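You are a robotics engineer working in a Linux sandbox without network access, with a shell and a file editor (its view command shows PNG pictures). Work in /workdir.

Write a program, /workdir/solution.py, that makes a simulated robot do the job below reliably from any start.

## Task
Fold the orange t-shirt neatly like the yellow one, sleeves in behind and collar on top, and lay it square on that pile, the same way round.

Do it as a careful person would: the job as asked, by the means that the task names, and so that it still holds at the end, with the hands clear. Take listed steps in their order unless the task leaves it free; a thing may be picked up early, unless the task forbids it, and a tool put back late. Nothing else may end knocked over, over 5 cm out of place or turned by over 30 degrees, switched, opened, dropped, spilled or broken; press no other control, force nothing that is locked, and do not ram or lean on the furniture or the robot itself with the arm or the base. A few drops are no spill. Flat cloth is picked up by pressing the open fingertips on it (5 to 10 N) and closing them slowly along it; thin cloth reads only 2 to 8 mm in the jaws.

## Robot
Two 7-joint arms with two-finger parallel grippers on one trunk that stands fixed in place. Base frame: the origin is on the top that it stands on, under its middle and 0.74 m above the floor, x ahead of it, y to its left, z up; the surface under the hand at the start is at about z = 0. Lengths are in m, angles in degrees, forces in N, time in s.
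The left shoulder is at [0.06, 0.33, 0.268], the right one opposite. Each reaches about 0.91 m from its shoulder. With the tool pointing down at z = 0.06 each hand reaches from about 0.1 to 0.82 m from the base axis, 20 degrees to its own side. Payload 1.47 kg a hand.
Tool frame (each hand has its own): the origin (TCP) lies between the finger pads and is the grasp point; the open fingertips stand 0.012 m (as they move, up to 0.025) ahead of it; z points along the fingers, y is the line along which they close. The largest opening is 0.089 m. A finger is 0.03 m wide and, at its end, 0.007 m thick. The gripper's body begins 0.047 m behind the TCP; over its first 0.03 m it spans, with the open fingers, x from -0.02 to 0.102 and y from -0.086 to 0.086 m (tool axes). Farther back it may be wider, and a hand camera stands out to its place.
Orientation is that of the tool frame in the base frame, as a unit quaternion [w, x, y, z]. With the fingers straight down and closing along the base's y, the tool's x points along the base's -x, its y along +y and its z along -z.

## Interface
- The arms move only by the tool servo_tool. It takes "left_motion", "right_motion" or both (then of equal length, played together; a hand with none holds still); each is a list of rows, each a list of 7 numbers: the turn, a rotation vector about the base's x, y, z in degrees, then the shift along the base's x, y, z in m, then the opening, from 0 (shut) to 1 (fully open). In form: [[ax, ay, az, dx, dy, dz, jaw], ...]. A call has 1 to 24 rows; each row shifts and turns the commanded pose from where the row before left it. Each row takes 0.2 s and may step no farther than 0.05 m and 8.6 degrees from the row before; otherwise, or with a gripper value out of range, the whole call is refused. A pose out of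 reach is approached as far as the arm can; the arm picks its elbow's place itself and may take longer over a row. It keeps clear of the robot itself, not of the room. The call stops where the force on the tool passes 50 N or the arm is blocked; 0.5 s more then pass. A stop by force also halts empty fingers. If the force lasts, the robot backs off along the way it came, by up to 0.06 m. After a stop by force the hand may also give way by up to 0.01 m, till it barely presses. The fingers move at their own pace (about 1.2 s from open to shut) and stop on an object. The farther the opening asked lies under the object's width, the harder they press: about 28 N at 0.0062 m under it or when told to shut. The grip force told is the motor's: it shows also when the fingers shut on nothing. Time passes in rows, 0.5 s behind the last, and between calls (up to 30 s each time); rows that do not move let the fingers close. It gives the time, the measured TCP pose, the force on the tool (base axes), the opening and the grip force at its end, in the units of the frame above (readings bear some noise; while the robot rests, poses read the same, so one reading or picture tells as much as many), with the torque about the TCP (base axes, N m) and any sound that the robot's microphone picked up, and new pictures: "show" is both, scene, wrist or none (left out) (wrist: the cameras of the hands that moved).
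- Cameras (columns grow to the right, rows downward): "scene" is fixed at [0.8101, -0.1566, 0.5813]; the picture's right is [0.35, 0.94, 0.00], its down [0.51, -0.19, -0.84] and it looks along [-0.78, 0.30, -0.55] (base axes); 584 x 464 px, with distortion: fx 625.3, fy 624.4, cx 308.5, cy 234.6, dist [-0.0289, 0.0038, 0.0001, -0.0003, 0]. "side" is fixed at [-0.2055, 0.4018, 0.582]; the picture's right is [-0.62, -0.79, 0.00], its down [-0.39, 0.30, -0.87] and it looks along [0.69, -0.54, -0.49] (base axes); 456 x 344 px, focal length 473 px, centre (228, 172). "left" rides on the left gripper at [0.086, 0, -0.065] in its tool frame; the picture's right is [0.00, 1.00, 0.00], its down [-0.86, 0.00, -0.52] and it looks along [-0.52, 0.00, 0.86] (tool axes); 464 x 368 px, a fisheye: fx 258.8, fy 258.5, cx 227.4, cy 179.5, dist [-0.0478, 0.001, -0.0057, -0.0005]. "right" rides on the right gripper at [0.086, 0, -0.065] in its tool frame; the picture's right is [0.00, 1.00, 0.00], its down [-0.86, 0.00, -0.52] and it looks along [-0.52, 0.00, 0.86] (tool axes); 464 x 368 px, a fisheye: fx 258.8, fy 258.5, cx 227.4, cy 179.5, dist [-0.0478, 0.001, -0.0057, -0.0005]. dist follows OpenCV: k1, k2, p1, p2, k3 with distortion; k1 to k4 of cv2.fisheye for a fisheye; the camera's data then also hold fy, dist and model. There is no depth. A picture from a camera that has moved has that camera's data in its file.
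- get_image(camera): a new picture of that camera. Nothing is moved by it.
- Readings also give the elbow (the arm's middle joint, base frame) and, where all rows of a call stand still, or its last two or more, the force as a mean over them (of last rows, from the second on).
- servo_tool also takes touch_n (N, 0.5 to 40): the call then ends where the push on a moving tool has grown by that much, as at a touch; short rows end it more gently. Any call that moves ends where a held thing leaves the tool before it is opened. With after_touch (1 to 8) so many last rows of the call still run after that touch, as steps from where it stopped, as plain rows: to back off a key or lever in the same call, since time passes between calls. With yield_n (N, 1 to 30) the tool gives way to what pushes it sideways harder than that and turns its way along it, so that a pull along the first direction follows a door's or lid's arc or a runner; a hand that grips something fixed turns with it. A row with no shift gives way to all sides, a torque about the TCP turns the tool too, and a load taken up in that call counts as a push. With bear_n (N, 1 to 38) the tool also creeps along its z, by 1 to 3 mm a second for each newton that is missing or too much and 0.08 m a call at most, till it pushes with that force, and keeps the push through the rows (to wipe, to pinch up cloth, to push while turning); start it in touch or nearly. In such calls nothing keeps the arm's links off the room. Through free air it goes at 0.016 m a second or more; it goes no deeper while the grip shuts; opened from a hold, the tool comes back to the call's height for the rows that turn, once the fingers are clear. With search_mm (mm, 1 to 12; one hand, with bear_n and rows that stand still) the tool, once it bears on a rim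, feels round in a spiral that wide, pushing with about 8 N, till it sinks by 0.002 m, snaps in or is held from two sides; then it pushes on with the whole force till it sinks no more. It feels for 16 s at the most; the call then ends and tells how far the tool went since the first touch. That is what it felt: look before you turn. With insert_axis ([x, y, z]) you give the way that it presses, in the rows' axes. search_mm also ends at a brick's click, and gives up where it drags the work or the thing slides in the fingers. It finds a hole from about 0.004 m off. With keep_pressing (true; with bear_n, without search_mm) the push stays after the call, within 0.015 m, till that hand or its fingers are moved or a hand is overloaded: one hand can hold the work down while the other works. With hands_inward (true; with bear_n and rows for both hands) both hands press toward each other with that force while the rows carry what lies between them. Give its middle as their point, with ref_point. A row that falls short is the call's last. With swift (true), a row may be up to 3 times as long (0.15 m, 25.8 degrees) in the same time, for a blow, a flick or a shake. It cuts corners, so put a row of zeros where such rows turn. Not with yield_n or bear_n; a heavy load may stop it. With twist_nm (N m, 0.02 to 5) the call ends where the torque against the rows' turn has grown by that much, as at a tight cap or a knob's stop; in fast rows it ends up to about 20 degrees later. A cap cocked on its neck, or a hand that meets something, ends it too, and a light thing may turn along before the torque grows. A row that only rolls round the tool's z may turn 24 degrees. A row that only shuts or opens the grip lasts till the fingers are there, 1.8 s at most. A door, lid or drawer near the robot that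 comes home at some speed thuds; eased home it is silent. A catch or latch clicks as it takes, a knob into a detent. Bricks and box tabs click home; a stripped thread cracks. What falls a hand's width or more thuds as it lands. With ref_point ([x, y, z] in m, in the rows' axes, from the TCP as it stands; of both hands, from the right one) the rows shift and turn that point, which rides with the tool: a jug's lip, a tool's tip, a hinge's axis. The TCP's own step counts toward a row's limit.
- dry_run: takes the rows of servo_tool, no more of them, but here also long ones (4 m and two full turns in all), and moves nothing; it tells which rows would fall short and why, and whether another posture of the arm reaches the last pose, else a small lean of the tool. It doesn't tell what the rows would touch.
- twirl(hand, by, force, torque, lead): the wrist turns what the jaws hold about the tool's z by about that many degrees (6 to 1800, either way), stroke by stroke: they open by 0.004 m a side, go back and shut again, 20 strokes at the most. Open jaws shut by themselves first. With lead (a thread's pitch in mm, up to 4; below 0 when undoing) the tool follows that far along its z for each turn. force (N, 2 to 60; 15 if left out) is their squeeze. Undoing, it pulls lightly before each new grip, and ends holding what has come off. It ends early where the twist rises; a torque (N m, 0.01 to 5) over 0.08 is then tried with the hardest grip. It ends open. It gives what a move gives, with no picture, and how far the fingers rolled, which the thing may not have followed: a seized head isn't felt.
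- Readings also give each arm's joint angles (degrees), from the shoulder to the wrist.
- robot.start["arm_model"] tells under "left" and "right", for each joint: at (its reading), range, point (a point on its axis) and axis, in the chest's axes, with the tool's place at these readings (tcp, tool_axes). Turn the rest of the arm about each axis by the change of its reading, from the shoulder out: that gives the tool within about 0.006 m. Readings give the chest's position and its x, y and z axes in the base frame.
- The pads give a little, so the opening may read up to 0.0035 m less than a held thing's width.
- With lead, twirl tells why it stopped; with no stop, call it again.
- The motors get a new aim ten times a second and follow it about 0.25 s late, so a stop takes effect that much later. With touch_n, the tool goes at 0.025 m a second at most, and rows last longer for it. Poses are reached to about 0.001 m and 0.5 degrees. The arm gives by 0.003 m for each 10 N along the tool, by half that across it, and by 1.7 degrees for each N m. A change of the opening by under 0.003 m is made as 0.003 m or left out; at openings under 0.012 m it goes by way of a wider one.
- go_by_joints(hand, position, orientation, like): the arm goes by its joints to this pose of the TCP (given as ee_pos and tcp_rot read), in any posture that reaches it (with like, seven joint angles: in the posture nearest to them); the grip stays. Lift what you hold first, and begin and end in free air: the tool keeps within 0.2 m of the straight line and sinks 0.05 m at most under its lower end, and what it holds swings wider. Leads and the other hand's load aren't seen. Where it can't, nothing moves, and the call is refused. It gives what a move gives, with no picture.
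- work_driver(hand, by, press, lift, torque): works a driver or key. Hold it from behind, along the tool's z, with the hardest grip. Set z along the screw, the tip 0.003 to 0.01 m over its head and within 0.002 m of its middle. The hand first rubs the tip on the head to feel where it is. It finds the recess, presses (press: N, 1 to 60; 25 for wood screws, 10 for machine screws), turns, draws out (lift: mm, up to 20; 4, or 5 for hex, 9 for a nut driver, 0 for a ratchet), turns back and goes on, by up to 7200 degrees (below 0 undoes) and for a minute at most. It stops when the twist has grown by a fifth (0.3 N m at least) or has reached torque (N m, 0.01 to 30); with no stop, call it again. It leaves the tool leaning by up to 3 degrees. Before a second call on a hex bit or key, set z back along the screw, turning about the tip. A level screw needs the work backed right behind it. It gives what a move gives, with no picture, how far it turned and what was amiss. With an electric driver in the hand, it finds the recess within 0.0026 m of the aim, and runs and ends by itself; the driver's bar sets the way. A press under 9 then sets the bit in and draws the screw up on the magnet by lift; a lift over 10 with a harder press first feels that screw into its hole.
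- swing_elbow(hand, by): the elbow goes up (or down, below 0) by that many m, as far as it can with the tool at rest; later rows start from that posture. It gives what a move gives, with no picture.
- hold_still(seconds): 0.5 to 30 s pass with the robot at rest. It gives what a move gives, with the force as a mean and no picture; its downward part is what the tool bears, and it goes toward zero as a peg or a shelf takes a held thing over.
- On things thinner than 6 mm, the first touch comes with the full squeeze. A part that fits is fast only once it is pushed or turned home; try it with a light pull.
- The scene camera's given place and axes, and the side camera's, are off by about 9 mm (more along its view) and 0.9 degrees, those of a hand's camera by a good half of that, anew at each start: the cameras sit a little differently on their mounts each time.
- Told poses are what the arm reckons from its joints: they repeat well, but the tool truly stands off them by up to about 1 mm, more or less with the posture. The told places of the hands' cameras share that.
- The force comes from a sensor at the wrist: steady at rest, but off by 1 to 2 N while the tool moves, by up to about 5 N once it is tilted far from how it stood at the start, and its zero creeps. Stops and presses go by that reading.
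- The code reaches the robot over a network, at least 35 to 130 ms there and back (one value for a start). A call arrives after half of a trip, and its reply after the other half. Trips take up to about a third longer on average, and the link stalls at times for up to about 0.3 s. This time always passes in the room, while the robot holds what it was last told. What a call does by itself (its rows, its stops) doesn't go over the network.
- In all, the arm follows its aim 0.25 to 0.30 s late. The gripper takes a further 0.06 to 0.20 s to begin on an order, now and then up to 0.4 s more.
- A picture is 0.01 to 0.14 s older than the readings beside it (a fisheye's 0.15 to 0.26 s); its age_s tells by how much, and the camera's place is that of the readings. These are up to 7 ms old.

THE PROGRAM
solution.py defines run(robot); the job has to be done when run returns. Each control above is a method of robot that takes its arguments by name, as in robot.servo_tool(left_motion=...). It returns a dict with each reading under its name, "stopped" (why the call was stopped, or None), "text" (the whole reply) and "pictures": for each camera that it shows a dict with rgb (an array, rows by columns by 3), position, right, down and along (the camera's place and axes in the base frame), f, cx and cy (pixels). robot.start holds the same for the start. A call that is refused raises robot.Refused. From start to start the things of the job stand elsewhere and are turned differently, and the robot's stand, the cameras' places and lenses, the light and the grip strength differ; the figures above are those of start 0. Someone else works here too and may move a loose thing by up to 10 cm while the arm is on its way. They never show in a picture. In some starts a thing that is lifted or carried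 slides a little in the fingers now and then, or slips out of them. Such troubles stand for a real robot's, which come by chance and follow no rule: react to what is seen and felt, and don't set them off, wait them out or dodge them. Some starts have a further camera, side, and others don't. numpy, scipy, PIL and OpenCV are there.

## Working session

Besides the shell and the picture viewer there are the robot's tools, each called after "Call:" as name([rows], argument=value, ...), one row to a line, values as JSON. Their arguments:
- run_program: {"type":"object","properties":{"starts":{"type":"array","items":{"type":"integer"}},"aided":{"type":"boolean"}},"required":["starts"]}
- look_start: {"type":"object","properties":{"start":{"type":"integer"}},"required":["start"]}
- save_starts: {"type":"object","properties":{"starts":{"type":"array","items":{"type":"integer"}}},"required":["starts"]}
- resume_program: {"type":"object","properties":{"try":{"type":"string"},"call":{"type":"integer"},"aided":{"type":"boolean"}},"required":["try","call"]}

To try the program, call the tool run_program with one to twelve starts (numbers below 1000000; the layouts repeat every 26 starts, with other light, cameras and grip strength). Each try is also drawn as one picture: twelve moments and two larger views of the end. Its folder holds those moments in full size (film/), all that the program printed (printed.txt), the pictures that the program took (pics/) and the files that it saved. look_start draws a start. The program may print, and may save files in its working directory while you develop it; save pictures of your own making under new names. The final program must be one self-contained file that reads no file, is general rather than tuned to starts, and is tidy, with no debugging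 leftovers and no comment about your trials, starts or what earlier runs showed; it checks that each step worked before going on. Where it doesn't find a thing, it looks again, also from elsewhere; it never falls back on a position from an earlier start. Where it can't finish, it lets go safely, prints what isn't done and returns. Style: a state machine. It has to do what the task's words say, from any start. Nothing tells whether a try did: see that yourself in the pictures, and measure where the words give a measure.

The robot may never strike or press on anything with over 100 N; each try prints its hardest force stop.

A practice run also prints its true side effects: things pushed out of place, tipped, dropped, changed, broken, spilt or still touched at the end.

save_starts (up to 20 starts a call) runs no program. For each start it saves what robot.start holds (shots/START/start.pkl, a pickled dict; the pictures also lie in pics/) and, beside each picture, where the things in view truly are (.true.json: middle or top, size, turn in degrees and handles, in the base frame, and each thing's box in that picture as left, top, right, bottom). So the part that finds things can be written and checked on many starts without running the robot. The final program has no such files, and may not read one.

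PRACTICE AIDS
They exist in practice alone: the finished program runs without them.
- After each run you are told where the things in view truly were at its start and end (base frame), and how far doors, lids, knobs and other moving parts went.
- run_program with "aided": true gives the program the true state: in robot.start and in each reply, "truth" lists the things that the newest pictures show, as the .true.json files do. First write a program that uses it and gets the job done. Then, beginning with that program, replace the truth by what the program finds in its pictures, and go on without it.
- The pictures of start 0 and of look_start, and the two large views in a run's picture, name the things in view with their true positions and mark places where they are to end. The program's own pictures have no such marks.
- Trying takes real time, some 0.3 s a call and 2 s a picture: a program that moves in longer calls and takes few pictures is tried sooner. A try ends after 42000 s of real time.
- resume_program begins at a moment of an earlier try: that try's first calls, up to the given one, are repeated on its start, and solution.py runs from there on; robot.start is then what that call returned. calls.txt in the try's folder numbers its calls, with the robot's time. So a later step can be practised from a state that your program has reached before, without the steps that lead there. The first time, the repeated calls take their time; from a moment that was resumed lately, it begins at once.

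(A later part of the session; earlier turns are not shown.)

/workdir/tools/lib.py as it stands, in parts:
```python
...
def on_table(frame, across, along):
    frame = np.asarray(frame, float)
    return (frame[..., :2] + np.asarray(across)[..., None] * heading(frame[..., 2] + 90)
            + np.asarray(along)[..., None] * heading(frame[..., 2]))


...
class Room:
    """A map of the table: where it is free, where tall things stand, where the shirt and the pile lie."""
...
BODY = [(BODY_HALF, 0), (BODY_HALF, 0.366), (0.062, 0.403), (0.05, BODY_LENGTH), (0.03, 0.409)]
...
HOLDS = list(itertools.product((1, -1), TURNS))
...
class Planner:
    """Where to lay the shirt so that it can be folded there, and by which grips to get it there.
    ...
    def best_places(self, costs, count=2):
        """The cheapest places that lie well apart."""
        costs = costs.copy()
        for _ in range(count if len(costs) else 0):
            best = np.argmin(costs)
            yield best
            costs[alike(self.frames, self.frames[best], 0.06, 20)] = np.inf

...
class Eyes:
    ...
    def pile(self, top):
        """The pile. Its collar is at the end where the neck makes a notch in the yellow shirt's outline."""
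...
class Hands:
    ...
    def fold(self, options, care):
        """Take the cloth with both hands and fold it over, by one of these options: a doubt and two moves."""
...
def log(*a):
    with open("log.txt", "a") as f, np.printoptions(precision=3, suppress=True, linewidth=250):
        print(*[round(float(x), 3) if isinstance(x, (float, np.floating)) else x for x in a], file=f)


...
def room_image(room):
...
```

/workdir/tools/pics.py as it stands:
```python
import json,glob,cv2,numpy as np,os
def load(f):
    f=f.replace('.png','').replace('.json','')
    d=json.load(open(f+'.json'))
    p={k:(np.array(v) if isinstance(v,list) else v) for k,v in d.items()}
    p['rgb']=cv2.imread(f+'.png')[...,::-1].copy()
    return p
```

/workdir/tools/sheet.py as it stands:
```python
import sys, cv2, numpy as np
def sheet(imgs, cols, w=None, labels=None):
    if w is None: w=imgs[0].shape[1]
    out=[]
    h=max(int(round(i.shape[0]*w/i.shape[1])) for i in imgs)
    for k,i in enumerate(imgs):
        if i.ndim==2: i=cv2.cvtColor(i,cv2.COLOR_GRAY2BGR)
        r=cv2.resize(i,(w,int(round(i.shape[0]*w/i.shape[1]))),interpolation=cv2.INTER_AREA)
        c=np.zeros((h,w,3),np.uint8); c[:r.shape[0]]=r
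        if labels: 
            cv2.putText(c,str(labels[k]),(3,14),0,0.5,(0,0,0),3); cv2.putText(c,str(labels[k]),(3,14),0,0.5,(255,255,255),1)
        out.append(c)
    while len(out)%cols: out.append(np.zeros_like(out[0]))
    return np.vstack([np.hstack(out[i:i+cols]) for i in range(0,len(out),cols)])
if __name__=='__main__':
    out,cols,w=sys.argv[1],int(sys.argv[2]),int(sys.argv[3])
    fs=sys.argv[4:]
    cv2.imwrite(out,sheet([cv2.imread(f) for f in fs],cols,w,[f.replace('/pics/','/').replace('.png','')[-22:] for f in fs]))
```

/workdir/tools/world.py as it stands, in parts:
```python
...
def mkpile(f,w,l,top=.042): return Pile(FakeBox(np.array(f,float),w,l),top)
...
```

Call:
run_program(starts=[78,79,80,83,84,85,90,94,97,101,102,103])

```text
start 78: the program ran to its end; ended at 310 s after 194 calls; force stops 0; side effects: none; picture: runs/022_start78/film.png
truly, at the start (base frame, m): orange t-shirt middle [0.342, 0.033, 0.026], its own corners (two of the hem, then the upper outer ends) [[0.361, 0.034, 0.001], [0.306, 0.072, 0.001], [0.271, 0.095, 0.005], [0.433, -0.006, 0.001]], the middle of its top edge [0.293, 0.137, 0.001], 24% lying open; folded yellow t-shirt middle [0.396, -0.349, 0.031], turned -71.0 degrees; folded white t-shirt middle [0.405, -0.339, 0.01], turned -74.0 degrees; wringer leaflet middle [0.751, 0.01, 0.133], turned 90.0 degrees
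truly, at the end (base frame, m): orange t-shirt middle [0.362, -0.344, 0.055], its own corners (two of the hem, then the upper outer ends) [[0.425, -0.213, 0.019], [0.471, -0.361, 0.051], [0.366, -0.331, 0.062], [0.39, -0.311, 0.06]], the middle of its top edge [0.459, -0.305, 0.049], 27% lying open
Not done: it stands out over the pile; it lies short of the pile's edge; its size is not the pile's

start 79: the program ran to its end; ended at 220 s after 160 calls; force stops 0; side effects: none; picture: runs/022_start79/film.png
truly, at the start (base frame, m): orange t-shirt middle [0.527, 0.189, 0.026], its own corners (two of the hem, then the upper outer ends) [[0.517, 0.173, 0.001], [0.58, 0.195, 0.001], [0.619, 0.21, 0.005], [0.442, 0.138, 0.001]], the middle of its top edge [0.64, 0.168, 0.001], 24% lying open; folded yellow t-shirt middle [0.289, 0.188, 0.031], turned 171.0 degrees; folded white t-shirt middle [0.286, 0.178, 0.01], turned 168.0 degrees; wringer leaflet middle [0.56, -0.251, 0.133], turned 0.0 degrees
truly, at the end (base frame, m): orange t-shirt middle [0.547, 0.055, 0.028], its own corners (two of the hem, then the upper outer ends) [[0.542, 0.015, 0.045], [0.569, 0.03, 0.036], [0.57, -0.021, 0.004], [0.671, 0.102, 0.003]], the middle of its top edge [0.57, 0.039, 0.02], 19% lying open; sprung bearing middle [0.428, -0.49, 0.13], turned 0.0 degrees; new roller middle [0.56, -0.49, 0.102], turned 0.0 degrees
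Not done: the shirt is not folded and not on the pile (the arms cannot make this move)

start 80: the program ran to its end; ended at 403 s after 237 calls; force stops 0; side effects: none; picture: runs/022_start80/film.png
truly, at the start (base frame, m): orange t-shirt middle [0.265, -0.059, 0.026], its own corners (two of the hem, then the upper outer ends) [[0.281, -0.071, 0.001], [0.264, -0.006, 0.001], [0.253, 0.035, 0.005], [0.308, -0.148, 0.001]], the middle of its top edge [0.297, 0.051, 0.001], 24% lying open; folded yellow t-shirt middle [0.285, -0.428, 0.031], turned -85.0 degrees; folded white t-shirt middle [0.297, -0.42, 0.01], turned -88.0 degrees; wringer leaflet middle [0.701, -0.09, 0.133], turned 90.0 degrees
truly, at the end (base frame, m): orange t-shirt middle [0.274, -0.432, 0.056], its own corners (two of the hem, then the upper outer ends) [[0.369, -0.335, 0.051], [0.35, -0.467, 0.069], [0.285, -0.485, 0.056], [0.319, -0.387, 0.055]], the middle of its top edge [0.381, -0.459, 0.043], 29% lying open
Not done: its size is not the pile's

start 83: the program ran to its end; ended at 398 s after 246 calls; force stops 1, the hardest at 74 N; side effects: none; picture: runs/022_start83/film.png
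truly, at the start (base frame, m): orange t-shirt middle [0.326, 0.343, 0.026], its own corners (two of the hem, then the upper outer ends) [[0.344, 0.34, 0.001], [0.301, 0.391, 0.001], [0.274, 0.423, 0.005], [0.403, 0.282, 0.001]], the middle of its top edge [0.306, 0.457, 0.001], 24% lying open; folded yellow t-shirt middle [0.203, 0.021, 0.031], turned -101.0 degrees; folded white t-shirt middle [0.213, 0.019, 0.01], turned -104.0 degrees; wringer leaflet middle [0.751, 0.26, 0.133], turned 90.0 degrees
truly, at the end (base frame, m): orange t-shirt middle [0.487, -0.14, 0.015], its own corners (two of the hem, then the upper outer ends) [[0.476, -0.256, 0.002], [0.299, -0.089, 0.004], [0.52, -0.258, 0.034], [0.516, -0.006, 0.001]], the middle of its top edge [0.469, -0.182, 0.02], 36% lying open
Not done: the shirt is not folded and not on the pile

start 84: the program ran to its end; ended at 548 s after 325 calls; force stops 0; side effects: none; picture: runs/022_start84/film.png
truly, at the start (base frame, m): orange t-shirt middle [0.37, 0.028, 0.026], its own corners (two of the hem, then the upper outer ends) [[0.387, 0.02, 0.001], [0.358, 0.081, 0.001], [0.34, 0.119, 0.005], [0.429, -0.051, 0.001]], the middle of its top edge [0.38, 0.143, 0.001], 24% lying open; folded yellow t-shirt middle [0.257, -0.198, 0.031], turned -93.0 degrees; folded white t-shirt middle [0.267, -0.197, 0.01], turned -95.0 degrees; wringer leaflet middle [0.751, 0.06, 0.133], turned 90.0 degrees
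truly, at the end (base frame, m): orange t-shirt middle [0.422, 0.231, 0.009], its own corners (two of the hem, then the upper outer ends) [[0.598, 0.131, 0.016], [0.374, 0.125, 0.001], [0.258, 0.432, 0.007], [0.486, 0.072, 0.001]], the middle of its top edge [0.284, 0.195, 0.002], 52% lying open
Not done: the shirt is not folded and not on the pile

start 85: the program ran to its end; ended at 377 s after 243 calls; force stops 0; side effects: none; picture: runs/022_start85/film.png
truly, at the start (base frame, m): orange t-shirt middle [0.204, 0.036, 0.026], its own corners (two of the hem, then the upper outer ends) [[0.185, 0.04, 0.001], [0.226, -0.012, 0.001], [0.253, -0.045, 0.005], [0.129, 0.1, 0.001]], the middle of its top edge [0.219, -0.078, 0.001], 24% lying open; folded yellow t-shirt middle [0.384, 0.343, 0.031], turned 123.0 degrees; folded white t-shirt middle [0.379, 0.338, 0.01], turned 120.0 degrees
truly, at the end (base frame, m): orange t-shirt middle [0.4, 0.359, 0.058], its own corners (two of the hem, then the upper outer ends) [[0.364, 0.28, 0.054], [0.326, 0.346, 0.052], [0.35, 0.395, 0.064], [0.378, 0.349, 0.055]], the middle of its top edge [0.296, 0.289, 0.043], 27% lying open
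The shirt lies folded on the pile.

start 90: the program ran to its end; ended at 348 s after 200 calls; force stops 0; side effects: none; picture: runs/022_start90/film.png
truly, at the start (base frame, m): orange t-shirt middle [0.34, 0.204, 0.026], its own corners (two of the hem, then the upper outer ends) [[0.359, 0.204, 0.001], [0.306, 0.245, 0.001], [0.272, 0.27, 0.005], [0.429, 0.161, 0.001]], the middle of its top edge [0.296, 0.31, 0.001], 24% lying open; folded yellow t-shirt middle [0.261, -0.163, 0.031], turned -60.0 degrees; folded white t-shirt middle [0.266, -0.158, 0.01], turned -63.0 degrees; wringer leaflet middle [0.751, 0.16, 0.133], turned 90.0 degrees
truly, at the end (base frame, m): orange t-shirt middle [0.24, -0.174, 0.057], its own corners (two of the hem, then the upper outer ends) [[0.291, -0.095, 0.047], [0.321, -0.148, 0.047], [0.291, -0.183, 0.063], [0.25, -0.185, 0.053]], the middle of its top edge [0.332, -0.119, 0.043], 24% lying open
The shirt lies folded on the pile.

start 94: the program ran to its end; ended at 492 s after 304 calls; force stops 0; side effects: none; picture: runs/022_start94/film.png
truly, at the start (base frame, m): orange t-shirt middle [0.176, 0.129, 0.026], its own corners (two of the hem, then the upper outer ends) [[0.157, 0.133, 0.001], [0.199, 0.081, 0.001], [0.225, 0.048, 0.005], [0.1, 0.193, 0.001]], the middle of its top edge [0.192, 0.015, 0.001], 24% lying open; folded yellow t-shirt middle [0.327, 0.442, 0.031], turned 81.0 degrees; folded white t-shirt middle [0.317, 0.445, 0.01], turned 78.0 degrees
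truly, at the end (base frame, m): orange t-shirt middle [0.358, 0.442, 0.059], its own corners (two of the hem, then the upper outer ends) [[0.262, 0.43, 0.055], [0.287, 0.516, 0.052], [0.375, 0.481, 0.053], [0.329, 0.435, 0.056]], the middle of its top edge [0.255, 0.482, 0.043], 25% lying open
Not done: it stands out over the pile; it lies short of the pile's edge; a part of it sticks out

start 97: the program ran to its end; ended at 388 s after 218 calls; force stops 0; side effects: none; picture: runs/022_start97/film.png
truly, at the start (base frame, m): orange t-shirt middle [0.235, -0.069, 0.026], its own corners (two of the hem, then the upper outer ends) [[0.254, -0.067, 0.001], [0.198, -0.03, 0.001], [0.163, -0.006, 0.005], [0.326, -0.107, 0.001]], the middle of its top edge [0.185, 0.035, 0.001], 24% lying open; folded yellow t-shirt middle [0.405, -0.253, 0.031], turned -53.0 degrees; folded white t-shirt middle [0.414, -0.249, 0.01], turned -56.0 degrees; wringer leaflet middle [0.56, 0.22, 0.133], turned 135.0 degrees
truly, at the end (base frame, m): orange t-shirt middle [0.297, 0.031, 0.005], its own corners (two of the hem, then the upper outer ends) [[0.137, -0.188, 0.007], [0.04, 0.097, 0.009], [0.329, 0.21, 0.001], [0.429, -0.102, 0.001]], the middle of its top edge [0.486, 0.093, 0.002], 90% lying open; sprung bearing middle [0.635, 0.482, 0.13], turned 135.0 degrees
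Not done: the shirt is not folded and not on the pile

start 101: the program ran to its end; ended at 491 s after 297 calls; force stops 0; side effects: none; picture: runs/022_start101/film.png
truly, at the start (base frame, m): orange t-shirt middle [0.348, 0.063, 0.026], its own corners (two of the hem, then the upper outer ends) [[0.367, 0.06, 0.001], [0.322, 0.109, 0.001], [0.293, 0.14, 0.005], [0.428, 0.005, 0.001]], the middle of its top edge [0.324, 0.175, 0.001], 24% lying open; folded yellow t-shirt middle [0.293, -0.345, 0.031], turned -120.0 degrees; folded white t-shirt middle [0.302, -0.342, 0.01], turned -122.0 degrees
truly, at the end (base frame, m): orange t-shirt middle [0.288, 0.021, 0.007], its own corners (two of the hem, then the upper outer ends) [[0.171, 0.263, 0.011], [0.388, 0.067, 0.008], [0.185, -0.215, 0.021], [0.482, 0.131, 0.007]], the middle of its top edge [0.381, -0.109, 0.002], 61% lying open
Not done: the shirt is not folded and not on the pile

start 102: the program ran to its end; ended at 366 s after 237 calls; force stops 0; side effects: none; picture: runs/022_start102/film.png
truly, at the start (base frame, m): orange t-shirt middle [0.337, 0.046, 0.026], its own corners (two of the hem, then the upper outer ends) [[0.354, 0.036, 0.001], [0.33, 0.099, 0.001], [0.314, 0.138, 0.005], [0.39, -0.038, 0.001]], the middle of its top edge [0.356, 0.159, 0.001], 24% lying open; folded yellow t-shirt middle [0.376, -0.259, 0.031], turned -76.0 degrees; folded white t-shirt middle [0.386, -0.246, 0.01], turned -78.0 degrees
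truly, at the end (base frame, m): orange t-shirt middle [0.352, -0.266, 0.059], its own corners (two of the hem, then the upper outer ends) [[0.418, -0.207, 0.061], [0.438, -0.269, 0.062], [0.387, -0.265, 0.052], [0.353, -0.243, 0.048]], the middle of its top edge [0.468, -0.235, 0.043], 25% lying open
Not done: a part of it sticks out

start 103: the program ran to its end; ended at 317 s after 199 calls; force stops 0; side effects: none; picture: runs/022_start103/film.png
truly, at the start (base frame, m): orange t-shirt middle [0.345, 0.02, 0.026], its own corners (two of the hem, then the upper outer ends) [[0.362, 0.012, 0.001], [0.33, 0.071, 0.001], [0.31, 0.108, 0.005], [0.408, -0.056, 0.001]], the middle of its top edge [0.349, 0.135, 0.001], 24% lying open; wringer leaflet middle [0.751, 0.06, 0.133], turned 90.0 degrees; folded yellow t-shirt middle [0.279, -0.258, 0.031], turned -71.0 degrees; folded white t-shirt middle [0.288, -0.248, 0.01], turned -73.0 degrees
truly, at the end (base frame, m): orange t-shirt middle [0.267, -0.263, 0.059], its own corners (two of the hem, then the upper outer ends) [[0.322, -0.19, 0.046], [0.34, -0.276, 0.056], [0.314, -0.284, 0.063], [0.288, -0.247, 0.054]], the middle of its top edge [0.385, -0.239, 0.043], 26% lying open
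The shirt lies folded on the pile.
```

```bash
cd /workdir && for s in 78 79 80 83 84 85 90 94 97 101 102 103; do echo "== $s: $(grep -E '^(STATE|SETBACK|hang |fit)' runs/022_start$s/log.txt | awk '/^STATE/{if($2!="inspect"&&$2!="spread"&&$2!="prepare"&&$2!="gauge")printf "%s ",substr($2,1,7)} /^SETBACK/{printf "!%s_%s_%s ",$3,$4,$5} /^hang /{printf "%s ",$2} /^fit/{match($0,/\] [-0-9.]+ [0-9.]+ \[/); printf "(%s%s) ",substr($0,RSTART+2,4),($0~/print True/)?"u":""}')"; done; grep -hE '^(strip|packet|result)' runs/022_start{78,80,85,90,94,102,103}/log.txt | cut -c1-200; python tools/zoom.py 022 'packet|result' 258 0.17 78 80 85 90 94 102 103
```

```text
== 78: (0.21) blind (0.57u) hem (0.84) fold_si fold_si halve stack packet check 
== 79: (0.22) !arms_cannot_make (0.22) !arms_cannot_make (0.22) fetch (0.28) !arms_cannot_make (0.26) !arms_cannot_make (0.28) fetch (0.14) !arms_cannot_make 
== 80: (0.23) blind (0.41) hem (0.72) hem (0.88) fold_si fold_si halve stack packet check 
== 83: (0.22) blind (0.45) hem (0.86) hem (0.87) hem (0.88) hem !in_row_15 (0.81) hem !fingers_caught_no (0.81) fetch (0.21) 
== 84: (0.18) blind (0.61) hem (0.86) fold_si fold_si fold_sl halve stack !arms_cannot_make (0.17) blind (0.06) hem (0.25) blind (0.20u) 
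== 85: (0.17) blind (0.58u) hem (0.74) hem (0.83) fold_si fold_si halve stack packet check 
== 90: (0.21) blind (0.49) hem (0.89) fold_si fold_si halve stack packet check 
== 94: (0.18) blind (0.31) hem (0.73u) hem (0.74) hem (0.77) hem (0.78) fold_si fold_si halve stack packet check 
== 97: (0.21) blind (0.56u) hem (0.84) !arms_cannot_make (0.83) hem (0.87) hem (0.91) hem (0.92) 
== 101: (0.22) blind (0.58u) hem (0.82) fold_si fold_si halve stack !arms_cannot_make (0.32) blind (0.36u) hem (0.42) blind (0.27) 
== 102: (0.17) blind (0.53) hem (0.90) fold_si fold_si fold_sl halve stack packet check 
== 103: (0.17) blind (0.57) hem (0.86) fold_si fold_si halve stack packet check 
strip [  0.24    0.194 298.251] 0.184 0.392 0.987 [0.014 0.003 0.017 0.003] extents [[82, 89, 91, 93, 94, 92, 90], [92, 97, 96, 96, 95, 92, 89]]
packet [  0.334   0.01  298.251] 0.19 0.183 1.011 [0.017 0.006 0.007 0.003]
result [0.015 0.001] 0.0 0.198 0.186 1.009 [0.009 0.013 0.009 0.003] beyond [-0.029  0.032  0.007 -0.008] motif -0.005 0.005 it stands out over the pile; it lies short of the pile's edge; its size is 
strip [  0.485   0.293 237.869] 0.162 0.402 0.999 [0.015 0.004 0.008 0.003] extents [[69, 76, 77, 77, 76, 75, 80], [87, 91, 90, 88, 88, 88, 89]]
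packet [  0.367   0.118 235.869] 0.177 0.191 1.03 [0.026 0.009 0.004 0.005]
result [0.004 0.004] -1.5 0.188 0.208 1.0 [0.012 0.012 0.003 0.011] beyond [-0.001  0.011 -0.003  0.012] motif -0.005 0.023 its size is not the pile's
strip [  0.223   0.136 302.936] 0.169 0.417 0.982 [0.009 0.003 0.008 0.005] extents [[70, 76, 80, 81, 82, 84, 83], [86, 88, 92, 94, 93, 91, 86]]
packet [  0.329  -0.037 305.436] 0.175 0.204 0.977 [0.009 0.003 0.003 0.003]
result [-0.002 -0.004] 0.0 0.178 0.219 0.985 [0.009 0.002 0.003 0.004] beyond [-0.    -0.005  0.006  0.001] motif -0.005 0.032 NEAT
strip [  0.437   0.398 258.599] 0.156 0.407 1.006 [0.017 0.004 0.007 0.006] extents [[63, 70, 71, 73, 77, 81, 82], [88, 88, 87, 85, 82, 82, 84]]
packet [  0.393   0.192 257.599] 0.165 0.201 0.996 [0.008 0.006 0.002 0.003]
result [-0.003 -0.005] 3.0 0.165 0.203 1.01 [0.014 0.006 0.002 0.008] beyond [-0.01  -0.001  0.009 -0.009] motif 0.002 0.027 NEAT
strip [  0.234   0.167 306.052] 0.176 0.416 0.992 [0.01  0.004 0.018 0.005] extents [[72, 80, 82, 84, 82, 81, 80], [99, 102, 101, 99, 95, 96, 99]]
packet [  0.359  -0.006 305.552] 0.18 0.196 0.999 [0.014 0.003 0.003 0.004]
result [-0.006 -0.008] -0.5 0.18 0.201 0.996 [0.01  0.006 0.005 0.014] beyond [-0.023 -0.007  0.011  0.017] motif 0.003 0.023 it stands out over the pile; it lies short of the pile's edge; a part of i
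strip [  0.498   0.285 225.008] 0.166 0.416 1.009 [0.017 0.004 0.004 0.017] extents [[70, 76, 79, 80, 79, 77, 75], [86, 90, 101, 106, 97, 92, 89]]
packet [  0.348   0.138 225.008] 0.17 0.203 1.008 [0.008 0.007 0.001 0.023]
result [-0.004 -0.003] 1.5 0.168 0.213 1.004 [0.016 0.017 0.004 0.004] beyond [-0.     0.002  0.005 -0.003] motif -0.003 0.031 a part of it sticks out
strip [  0.486   0.262 238.333] 0.168 0.415 1.012 [0.019 0.005 0.004 0.009] extents [[77, 79, 83, 81, 79, 78, 80], [92, 92, 90, 91, 88, 96, 98]]
packet [  0.376   0.082 237.333] 0.172 0.205 1.001 [0.011 0.005 0.003 0.005]
result [ 0.002 -0.   ] -0.5 0.169 0.221 1.009 [0.01  0.007 0.003 0.01 ] beyond [ 0.004 -0.003  0.003 -0.001] motif -0.0 0.037 NEATTraceback (most recent call last):
  File "/workdir/tools/zoom.py", line 17, in <module>
    if p=='result': c=d['pile']['middle']
                      ~~~~~~~~~^^^^^^^^^^
KeyError: 'middle'
```

View /workdir/view/a.png

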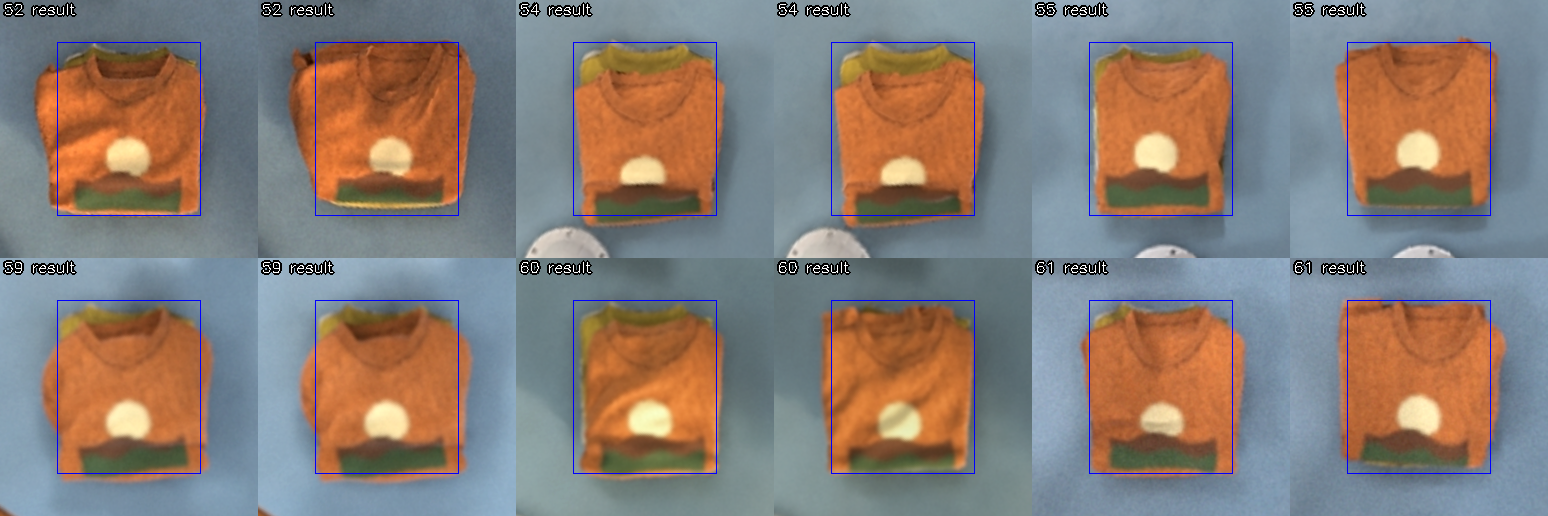

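```bash
cd /workdir && cat tools/zoom.py && sed -i "s/c=d\['pile'\]\['middle'\]/c=on_table(d['pile']['frame'],0,d['pile']['length']\/2)/" tools/zoom.py && cat > tools/brief.sh <<'EOF'
#!/bin/bash
cd /workdir; for d in $(ls -d runs/$1_start* | sort -t t -k3 -n); do s=${d##*start}; echo "$s($((s%26))): $(grep -E '^(STATE|SETBACK|hang |fit|result)' $d/log.txt | awk '/^STATE/{if($2!="inspect"&&$2!="spread"&&$2!="prepare"&&$2!="gauge"&&$2!="check")printf "%s ",($2=="fold_side")?"F":($2=="fold_sleeve")?"f":($2=="halve")?"H":($2=="stack")?"S":$2} /^SETBACK/{printf "!%s_%s_%s ",$3,$4,$5} /^hang /{printf "%s ",substr($2,1,1)} /^result/{printf "%s ",($0~/NEAT/)?"NEAT":"BAD"} /^fit/{match($0,/\] [-0-9.]+ [0-9.]+ \[/); printf "(%s%s) ",substr($0,RSTART+3,3),($0~/print True/)?"u":""}')"; done
EOF
chmod +x tools/brief.sh; python tools/zoom.py 022 'packet|result' 222 0.16 78 80 85 90 94 102 103
```

```text
"""zoom.py RUN pattern size half starts: high-res top views from the stashed pictures"""
import sys,glob,pickle; sys.path.insert(0,'/workdir/tools')
from lib import *
from sheet import sheet
def get(f):
    d=pickle.load(open(f,'rb')); v=View(d['picture']); v.axes=d['axes']
    m=np.unpackbits(d['mask'])[:d['size'][0]*d['size'][1]].reshape(d['size'])>0
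    g=Grid(d['low'],d['low']+(np.array(d['size'])-.5)*.002,.002); return d,v,g,m
if __name__=='__main__':
    run,pat,w,h=sys.argv[1],sys.argv[2],int(sys.argv[3]),float(sys.argv[4]); ims=[];L=[]
    for dd in sorted(glob.glob(f'/workdir/runs/{run}_start*'),key=lambda d:int(d.split('start')[1])):
        s=dd.split('start')[1]
        if len(sys.argv)>5 and s not in sys.argv[5:]: continue
        for p in pat.split('|'):
          for f in sorted(glob.glob(dd+f'/s*_{p}.pkl'),key=lambda f:int(f.split('/s')[-1].split('_')[0]))[-3:]:
            d,v,g,m=get(f); c=g.xy[m].mean(0); fr=d['pile']['frame'] if p=='result' else d['frame'] if 'frame' in d else d['fit'][0]
            if p=='result': c=d['pile']['middle']
            a=np.linspace(h,-h,w); xy=on_table([*c,fr[2]],*np.meshgrid(a,a))
            cc,r=v.pixels(np.dstack([xy,np.full((w,w),d['z'])])); im=cv2.remap(np.ascontiguousarray(d['picture']['rgb'][...,::-1]),cc.astype(np.float32),r.astype(np.float32),cv2.INTER_CUBIC)
            im=np.clip(im*(200/np.percentile(im[...,2],90)),0,255).astype(np.uint8)
            if p=='result':
                k=w/2/h; cv2.rectangle(im,(int(w/2-.0945*k),int(w/2-.1145*k)),(int(w/2+.0945*k),int(w/2+.1145*k)),(255,0,0),1)
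            ims.append(im); L.append(s+' '+p)
    cv2.imwrite('/workdir/view/a.png',sheet(ims,1560//w,w,L))
```

View /workdir/view/a.png

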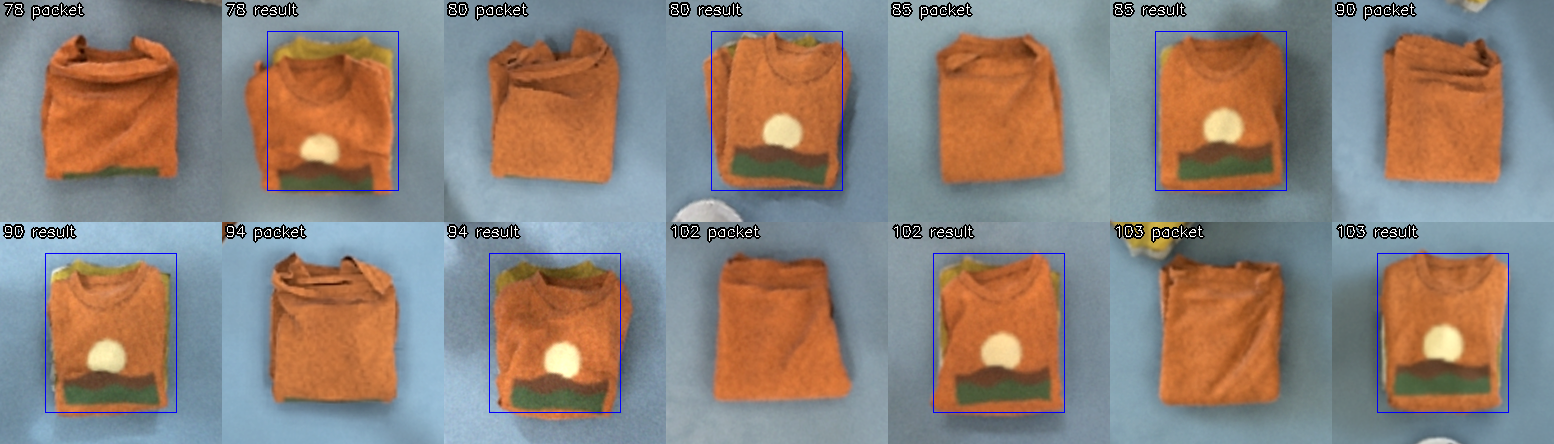

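```bash
cd /workdir && for s in 83 97; do echo == $s; grep -E '^(fit|hang|SETBACK)' runs/022_start$s/log.txt | sed -E 's/\[[0-9. ]*\] print.*foldcost/ FC/' | cut -c1-175; done; grep -B3 -A3 'in row 15' runs/022_start83/log.txt | cut -c1-330 | head -12; for s in 84 101; do echo == $s; awk '/STATE stack/{f=1} f&&/^(choose|dry|packet|pile|SETBACK)/{print} /SETBACK/{f=0}' runs/022_start$s/log.txt | cut -c1-230 | head -9; grep '^fit' runs/022_start$s/log.txt | sed -n 3p | sed -E 's/\[[0-9. ]*\] print.*foldcost/ FC/'; done
```

```text
== 83
fit [  0.291   0.211 111.708] [0.994 0.98 ] 0.225 0.267  FC 775.145
hang blind pick [0.275 0.449 0.415 0.273] start [ 0.364 -0.017  0.4   60.     0.125] end [ 0.676 -0.198  0.04  60.     0.125] (0, 1)
fit [  0.365  -0.095 352.925] [0.962 0.995] 0.458 0.832  FC 676.538
hang hem pick [ 0.417  0.037  0.387 -0.199] start [  0.583   0.162   0.45  150.      0.14 ] end [  0.378  -0.193   0.04  150.      0.14 ] (0, 0)
fit [ 0.372 -0.217 60.186] [0.993 0.98 ] 0.861 0.974  FC 371.591
hang hem pick [ 0.261 -0.134  0.501 -0.272] start [  0.583   0.162   0.45  150.      0.14 ] end [  0.378  -0.193   0.04  150.      0.14 ] (0, 1)
fit [ 0.371 -0.218 60.   ] [1.004 0.981] 0.876 0.974  FC 371.453
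hang hem pick [ 0.257 -0.134  0.501 -0.274] start [  0.583   0.162   0.45  150.      0.14 ] end [  0.378  -0.193   0.04  150.      0.14 ] (0, 1)
fit [ 0.372 -0.223 61.185] [1.    0.981] 0.885 0.974  FC 362.223
hang hem pick [ 0.258 -0.142  0.502 -0.276] start [  0.583   0.162   0.45  150.      0.14 ] end [  0.378  -0.193   0.04  150.      0.14 ] (0, 1)
SETBACK stopped in row 15 (left hand): the force on the tool passed its limit at 74 N (the readings are from after the stop); the commanded pose is now the measured one
fit [ 0.362 -0.208 57.525] [1.002 0.967] 0.814 0.971  FC 478.783
hang hem pick [ 0.259 -0.111  0.489 -0.269] start [  0.583   0.162   0.45  150.      0.14 ] end [  0.378  -0.193   0.04  150.      0.14 ] (0, 0)
SETBACK the fingers caught no cloth
fit [ 0.363 -0.207 57.024] [1.004 0.97 ] 0.812 0.97  FC 496.094
fit [  0.634  -0.202 136.751] [0.997 0.992] 0.212 0.41  FC 241.951
== 97
fit [  0.247  -0.206 129.058] [0.997 0.985] 0.218 0.28  FC 662.99
hang blind pick [ 0.157  0.021  0.347 -0.113] start [ 0.357 -0.136  0.4   30.     0.125] end [ 0.178  0.176  0.04  30.     0.125] (0, 1)
fit [  0.296  -0.101 102.871] [0.968 1.008] 0.569 0.804  FC 170.448
hang hem pick [ 0.425 -0.054  0.161 -0.108] start [ 0.516  0.025  0.45  90.     0.14 ] end [ 0.106  0.025  0.04  90.     0.14 ] (1, 1)
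fit [0.092 0.036 0.53 ] [0.978 0.984] 0.841 0.967  FC 883.282
SETBACK the arms cannot make this move
fit [0.091 0.035 0.311] [0.977 0.982] 0.839 0.967  FC 881.588
hang hem pick [ 0.106  0.172  0.108 -0.102] start [  0.509   0.081   0.45  105.      0.14 ] end [  0.113  -0.025   0.04  105.      0.14 ] (0, 0)
fit [ 0.065 -0.052 17.826] [1.003 1.042] 0.875 0.978  FC 1042.278
hang hem pick [ 0.043  0.085  0.123 -0.179] start [  0.509   0.081   0.45  105.      0.14 ] end [  0.113  -0.025   0.04  105.      0.14 ] (0, 0)
fit [ 0.08  -0.02  16.876] [1.005 1.042] 0.914 0.982  FC 520.682
hang hem pick [ 0.056  0.12   0.136 -0.15 ] start [  0.509   0.081   0.45  105.      0.14 ] end [  0.113  -0.025   0.04  105.      0.14 ] (0, 0)
fit [ 0.086 -0.038 17.979] [1.005 1.034] 0.921 0.981  FC 832.255
  mv t=320  | l [462, 232, 487, 150, -1, 0] f[1, -1, 0] w4.0 e[9, 32, 56] j[4, -3, 9, 77, 0, 108, -17] | r [691, 76, 481, 330, 44, 28] f[0, 1, 0] w5.6 e[22, -27, 51] j[15, 25, 25, 70, -18, 36, -108]
  mv t=321  touch_n | l [454, 237, 487, 150, -1, 0] f[3, -2, 0] w4.0 e[8, 32, 56] j[4, -5, 8, 79, 1, 108, -18] | r [699, 73, 481, 330, 43, 28] f[-3, 2, 0] w5.3 e[22, -27, 51] j[14, 26, 26, 68, -18, 37, -109]
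taut 0.152
  mv t=325 stopped in row 15 (left hand): the force on the tool passed its limit at 74 N (the readings are from after the stop); the commanded pose is now the measured one | l [264, -97, 70, 150, 9, -5] f[0, 0, 4] w4.0 e[16, 25, 54] j[22, 16, 43, 133, -34, 31, 61] SHORT 38 | r [520, -255, 61, 330, 0, 1] f[-1, 1, -2] w5.3 e[19, -
SETBACK stopped in row 15 (left hand): the force on the tool passed its limit at 74 N (the readings are from after the stop); the commanded pose is now the measured one
  mv t=327  | l [262, -97, 70, 150, 9, -5] f[0, -1, 2] w36.0 e[16, 25, 54] j[23, 16, 43, 133, -34, 31, 62] | r [523, -253, 63, 330, 0, 1] f[0, 0, 0] w35.3 e[19, -34, 54] j[-12, 16, 21, 128, -7, 37, -136]
  mv t=328  | l [263, -97, 140, 150, 9, -5] f[0, 0, 0] w36.0 e[10, 28, 56] j[16, 4, 50, 132, -15, 39, 48] | r [523, -253, 140, 330, 0, 1] f[1, 0, 0] w35.3 e[14, -33, 55] j[-14, 7, 23, 125, -2, 48, -139]
STATE inspect 328.2
== 84
pile [ 0.251 -0.196] -2.452 0.181 0.213 z 0.04 ends [ 0 90] fill 0.989 [0.009 0.004 0.002 0.002]
packet [  0.347   0.168 228.054] 0.189 0.205 0.993 [0.016 0.004 0.003 0.014]
choose [[0.0, 135.0], [0.0, 136.8], [0.0, 137.0], [0.0, 138.7], [0.0, 138.5], [0.0, 343.2], [0.0, 661.5], [0.0, 353.7]]
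SETBACK the arms cannot make this move
fit [  0.477   0.3   225.062] [1.024 0.998] 0.865 0.978  FC 11.24
== 101
pile [ 0.288 -0.342] -29.471 0.183 0.215 z 0.04 ends [  0 110] fill 0.992 [0.01  0.003 0.004 0.004]
packet [  0.358   0.028 298.664] 0.189 0.199 0.969 [0.01  0.004 0.004 0.006]
choose [[0.0, 132.9], [0.0, 340.2], [0.0, 665.6], [0.0, 359.5], [0.0, 335.9], [0.0, 281.9], [0.0, 268.0], [0.0, 14.5]]
dry left hand would fall short: row 20 (row 20: the arm would meet the other arm; short by 0.077 m and 14.0 degrees; no clear posture reaches the last pose from here)
dry left hand would fall short: row 21 (row 21: the arm would meet the robot's body; short by 0.08 m and 14.0 degrees; no clear posture reaches the last pose from here)
SETBACK the arms cannot make this move
fit [  0.263   0.184 300.6  ] [1.002 0.982] 0.827 0.958  FC 10.814
```

```bash
cd /workdir && python tools/zoom.py 022 'flap|strip' 260 0.27 78 80 94 85 && grep -hE '^(side|flap)' runs/022_start{78,80,94,85}/log.txt | grep -E '^side' | cut -c1-190
```

```text
side [  0.241   0.189 297.489] [0.976 0.973] 0.844 [43.8  34.68] extents [[159, 154, 153, 151, 211, 203, 142], [155, 154, 155, 155, 203, 198, 120]] -0.004 0.411
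side [  0.244   0.196 297.251] [0.975 0.969] 0.778 [ 0.   40.24] extents [[87, 94, 95, 97, 97, 95, 93], [154, 153, 154, 156, 207, 204, 122]] -0.018 0.408
side [  0.477   0.278 236.817] [1.021 0.97 ] 0.893 [29.84 16.36] extents [[162, 160, 159, 159, 209, 185, 166], [158, 161, 163, 164, 184, 185, 158]] -0.008 0.411
side [  0.488   0.282 237.369] [1.02  0.971] 0.802 [ 0.  22.2] extents [[76, 83, 85, 84, 83, 81, 86], [156, 160, 163, 165, 188, 191, 163]] -0.019 0.411
side [  0.244   0.161 305.5  ] [0.964 1.014] 0.787 [33.36 14.92] extents [[147, 152, 152, 154, 203, 187, 165], [163, 153, 151, 147, 185, 158, 117]] -0.01 0.423
side [  0.243   0.172 305.552] [0.963 1.021] 0.792 [ 0.   18.72] extents [[81, 87, 89, 90, 88, 87, 85], [159, 154, 151, 149, 183, 178, 132]] -0.009 0.428
side [  0.225   0.129 302.532] [0.98  1.029] 0.836 [27.56 28.76] extents [[153, 154, 154, 155, 191, 184, 182], [158, 154, 155, 152, 187, 205, 146]] -0.007 0.43
side [  0.232   0.14  301.936] [0.981 1.026] 0.865 [ 0.   38.12] extents [[82, 86, 88, 87, 86, 85, 85], [157, 155, 156, 156, 195, 215, 160]] -0.004 0.429
```

View /workdir/view/a.png

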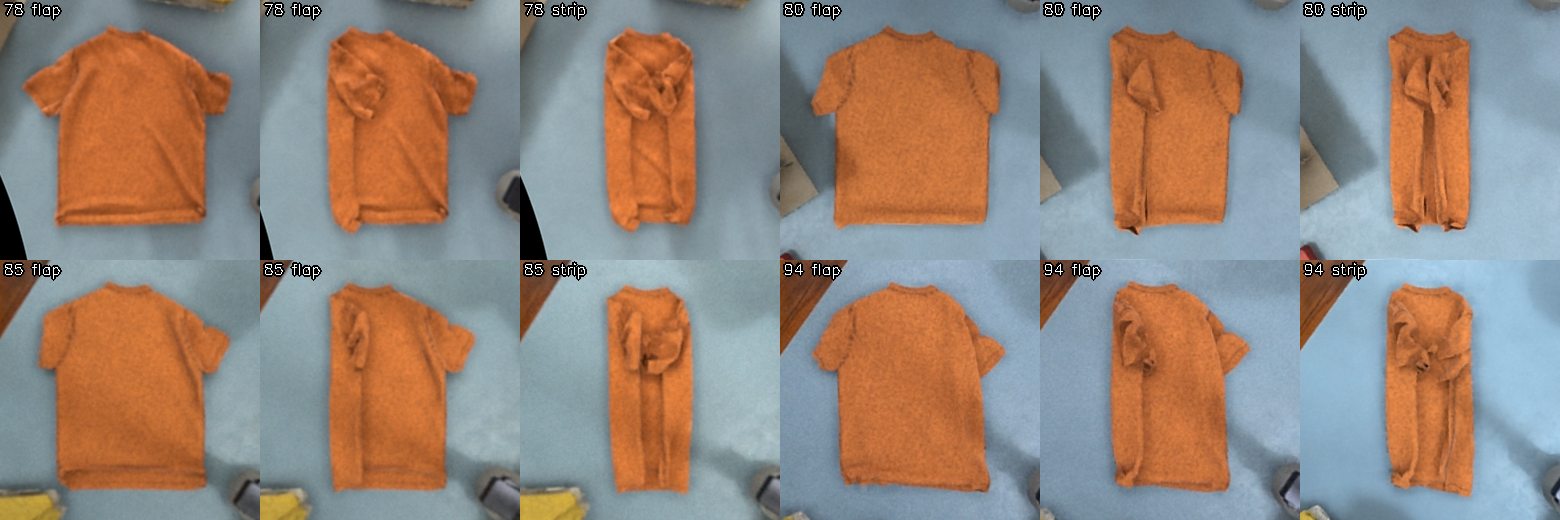

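```bash
cd /workdir && cat > tools/bands.py <<'EOF'
import re,sys,glob
for run in sys.argv[1:]:
  for d in sorted(glob.glob(f'/workdir/runs/{run}_start*'),key=lambda d:int(d.split('start')[1])):
    out=''
    for l in open(d+'/log.txt'):
        if l.startswith('fit'):
            n=[float(x) for x in re.findall(r'-?\d+\.?\d*',l.split('print')[0])]
            out+=f"({n[5]:.2f}{'u' if 'print True' in l else ''}{' %.3f'%n[4] if n[5]>.68 else ''})"
        elif l.startswith('hang '): out+=' '+l[5]+' '
        elif l.startswith('result'):
            n=[float(x) for x in re.findall(r'-?\d+\.?\d*',l)]; out+=f' => {n[3]:.3f}x{n[4]:.3f}'; break
    print(d.split('/')[-1],out)
EOF
python tools/bands.py 019 020 022 | sed 's/_start/ /; s/([0-9.]*) b //' 
```

```text
019 0 (0.47u) h (0.86 0.986) p  => 0.179x0.176
019 2 (0.55) h (0.87 1.013) p  => 0.139x0.221
019 3 (0.62u) h (0.87 1.026) p  => 0.226x0.198
019 6 (0.55) h (0.88 0.997) h (0.88 0.998) p  => 0.181x0.207
019 7 (0.54) h (0.76u 0.965) h (0.74 0.990) b (0.35) h (0.43)
019 8 (0.53) h (0.91 1.003) p  => 0.165x0.227
019 9 (0.59u) h (0.82 0.970)
019 10 (0.41) h (0.76 1.004) h (0.83 0.990) p  => 0.212x0.193
019 12 (0.57) h (0.90 0.999) h (0.86 0.987) h (0.84 0.980)
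019 13 (0.59u) h (0.85 1.000)
019 16 (0.49) h (0.89u 0.974) h (0.85 0.998) p  => 0.186x0.227
019 20 (0.58) h (0.89 1.000) h (0.90 1.005) p  => 0.140x0.194
020 52 (0.56u) h (0.81 1.044) h (0.88 1.027) p  => 0.208x0.197
020 54 (0.51) h (0.91 1.027) p  => 0.184x0.195
020 55 (0.56) h (0.81 1.024) h (0.88 1.023) p  => 0.167x0.205
020 58 (0.60u) h (0.87 0.970)
020 59 (0.60u) h (0.86 1.006) p  => 0.202x0.208
020 60 (0.47) h (0.88 0.984) p  => 0.178x0.191
020 61 (0.59u) h (0.85 1.038) p  => 0.197x0.207
020 62 (0.53) h (0.91 0.998)
020 64 (0.55) h (0.88 1.009)
020 65 (0.55u) h (0.82 1.011)
020 68 (0.55u) h (0.87u 0.969) h (0.81 0.924) p  => 0.188x0.191
020 72 (0.58) h (0.86 1.015)
022 78 (0.58u) h (0.84 0.978) p  => 0.198x0.186
022 79 (0.23)(0.23)(0.23)(0.28)(0.27)(0.29)(0.14)
022 80 (0.41) h (0.72 0.945) h (0.89 0.971) p  => 0.188x0.208
022 83 (0.46) h (0.86 0.980) h (0.88 0.981) h (0.89 0.981) h (0.81 0.967) h (0.81 0.970)(0.21)
022 84 (0.62) h (0.86 0.998)(0.17) b (0.06) h (0.25) b (0.20u)
022 85 (0.59u) h (0.74 0.978) h (0.83 1.026) p  => 0.178x0.219
022 90 (0.49) h (0.90 0.990) p  => 0.165x0.203
022 94 (0.32) h (0.73u 1.006) h (0.75 0.997) h (0.77 1.029) h (0.78 1.013) p  => 0.180x0.201
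022 97 (0.57u) h (0.84 0.984)(0.84 0.982) h (0.88 1.042) h (0.91 1.042) h (0.92 1.034)
022 101 (0.59u) h (0.83 0.982)(0.32) b (0.37u) h (0.42) b (0.27)
022 102 (0.53) h (0.91 1.012) p  => 0.168x0.213
022 103 (0.57) h (0.87 1.003) p  => 0.169x0.221
```

```bash
cd /workdir && cat > tools/replan.py <<'EOF'
"""replan.py RUN start[:n]...: planner's best places from a stashed room"""
import sys,glob,pickle,time; sys.path.insert(0,'/workdir/tools')
import lib; from lib import *
from world import mkpile
from sheet import sheet
def stashed(run,s,n=0):
    f=sorted(glob.glob(f'/workdir/runs/{run}_start{s}/s*_look.pkl'),key=lambda f:int(f.split('/s')[-1].split('_')[0]))[n]
    d=pickle.load(open(f,'rb')); r=Room()
    for k,v in d['room'].items(): setattr(r,k,v.astype(np.float32) if getattr(v,'dtype',0)==np.float16 else v)
    p=d['pile']; p=(p['frame'],p['width'],p['length']) if isinstance(p,dict) else p
    return r,mkpile(*p,.04),d
def draw(r,pile,frames):
    im=room_image(r); P=lambda xy:((xy-r.grid.low)/.005)[:,::-1].astype(np.int32)
    o=BODY[:1]+[(.156,.23),(.205,.26),(.2,.32)]+BODY[1:]; o=np.array(o+[(-a,b) for a,b in o[::-1]])
    for f,c in zip(frames,((0,0,255),(0,160,0),(255,0,0))): cv2.polylines(im,[P(on_table(f,*o.T))],1,c,1)
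    cv2.circle(im,tuple(map(int,P(on_table(pile.frame,0,pile.length)[None])[0])),3,(0,0,0),-1)
    return im[:200,50:310]
if __name__=='__main__':
  ims=[];L=[]
  for a in sys.argv[2:]:
    s,n=(a.split(':')+['0'])[:2]; r,pile,d=stashed(sys.argv[1],s,int(n)); t=time.time(); p=Planner(r,pile)
    lay=np.min([p.lay['hem',a,b] for a,b in HOLDS],0); tot=lay+p.fold; b=list(p.best_places(tot,3))
    print(s,'n',len(p.frames),'ok',(tot<100).sum(),'land',{k:round(v) for k,v in p.landings.items() if v<100},*[f"| {p.frames[i].round(2).tolist()} lay {lay[i]:.0f} fold {p.fold[i]:.0f}" for i in b],'%.0fs'%(time.time()-t))
    ims.append(draw(r,pile,p.frames[b])); L.append(s)
  cv2.imwrite('/workdir/view/a.png',sheet(ims,5,310,L))
EOF
python tools/replan.py 022 79 83:2 97:2 84 101
```

```text
79 n 973 ok 22 land {(1, (1, 1)): 1, (1, (1, 2)): 0, (1, (0, 2)): 1, (-1, (1, 0)): 19, (-1, (1, 1)): 19, (-1, (0, 0)): 7, (-1, (-1, 0)): 1, (-1, (-1, 1)): 3} | [0.6, 0.1, 105.0] lay 34 fold 40 | [0.55, 0.3, 285.0] lay 18 fold 66 | [0.68, 0.05, 105.0] lay 30 fold 58 14s
83 n 1648 ok 28 land {(1, (1, 0)): 5, (1, (1, 1)): 0, (1, (0, 0)): 4} | [0.58, 0.32, 180.0] lay 9 fold 37 | [0.53, 0.03, 240.0] lay 31 fold 27 | [0.67, 0.02, 225.0] lay 15 fold 44 14s
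97 n 269 ok 18 land {(1, (1, 0)): 10, (1, (1, 1)): 10, (1, (0, 0)): 0, (1, (-1, 0)): 1, (1, (-1, 1)): 2} | [0.17, 0.2, 285.0] lay 26 fold 28 | [0.28, -0.15, 105.0] lay 24 fold 40 | [0.17, -0.15, 75.0] lay 29 fold 44 14s
84 n 3000 ok 178 land {(1, (1, 0)): 3, (1, (1, 1)): 3, (1, (1, 2)): 26, (1, (0, 0)): 0, (1, (0, 2)): 23, (1, (-1, 0)): 4, (1, (-1, 1)): 4, (1, (-1, 2)): 27} | [0.47, 0.3, 225.0] lay 1 fold 14 | [0.53, 0.26, 210.0] lay 1 fold 17 | [0.43, 0.33, 255.0] lay 5 fold 16 13s
101 n 3000 ok 200 land {(1, (1, 0)): 2, (1, (1, 1)): 2, (1, (1, 2)): 35, (1, (0, 0)): 0, (1, (0, 2)): 32, (1, (-1, 0)): 16, (1, (-1, 1)): 15, (1, (-1, 2)): 56} | [0.46, 0.26, 240.0] lay 3 fold 6 | [0.5, 0.2, 225.0] lay 2 fold 8 | [0.53, 0.13, 210.0] lay 2 fold 10 11s
```

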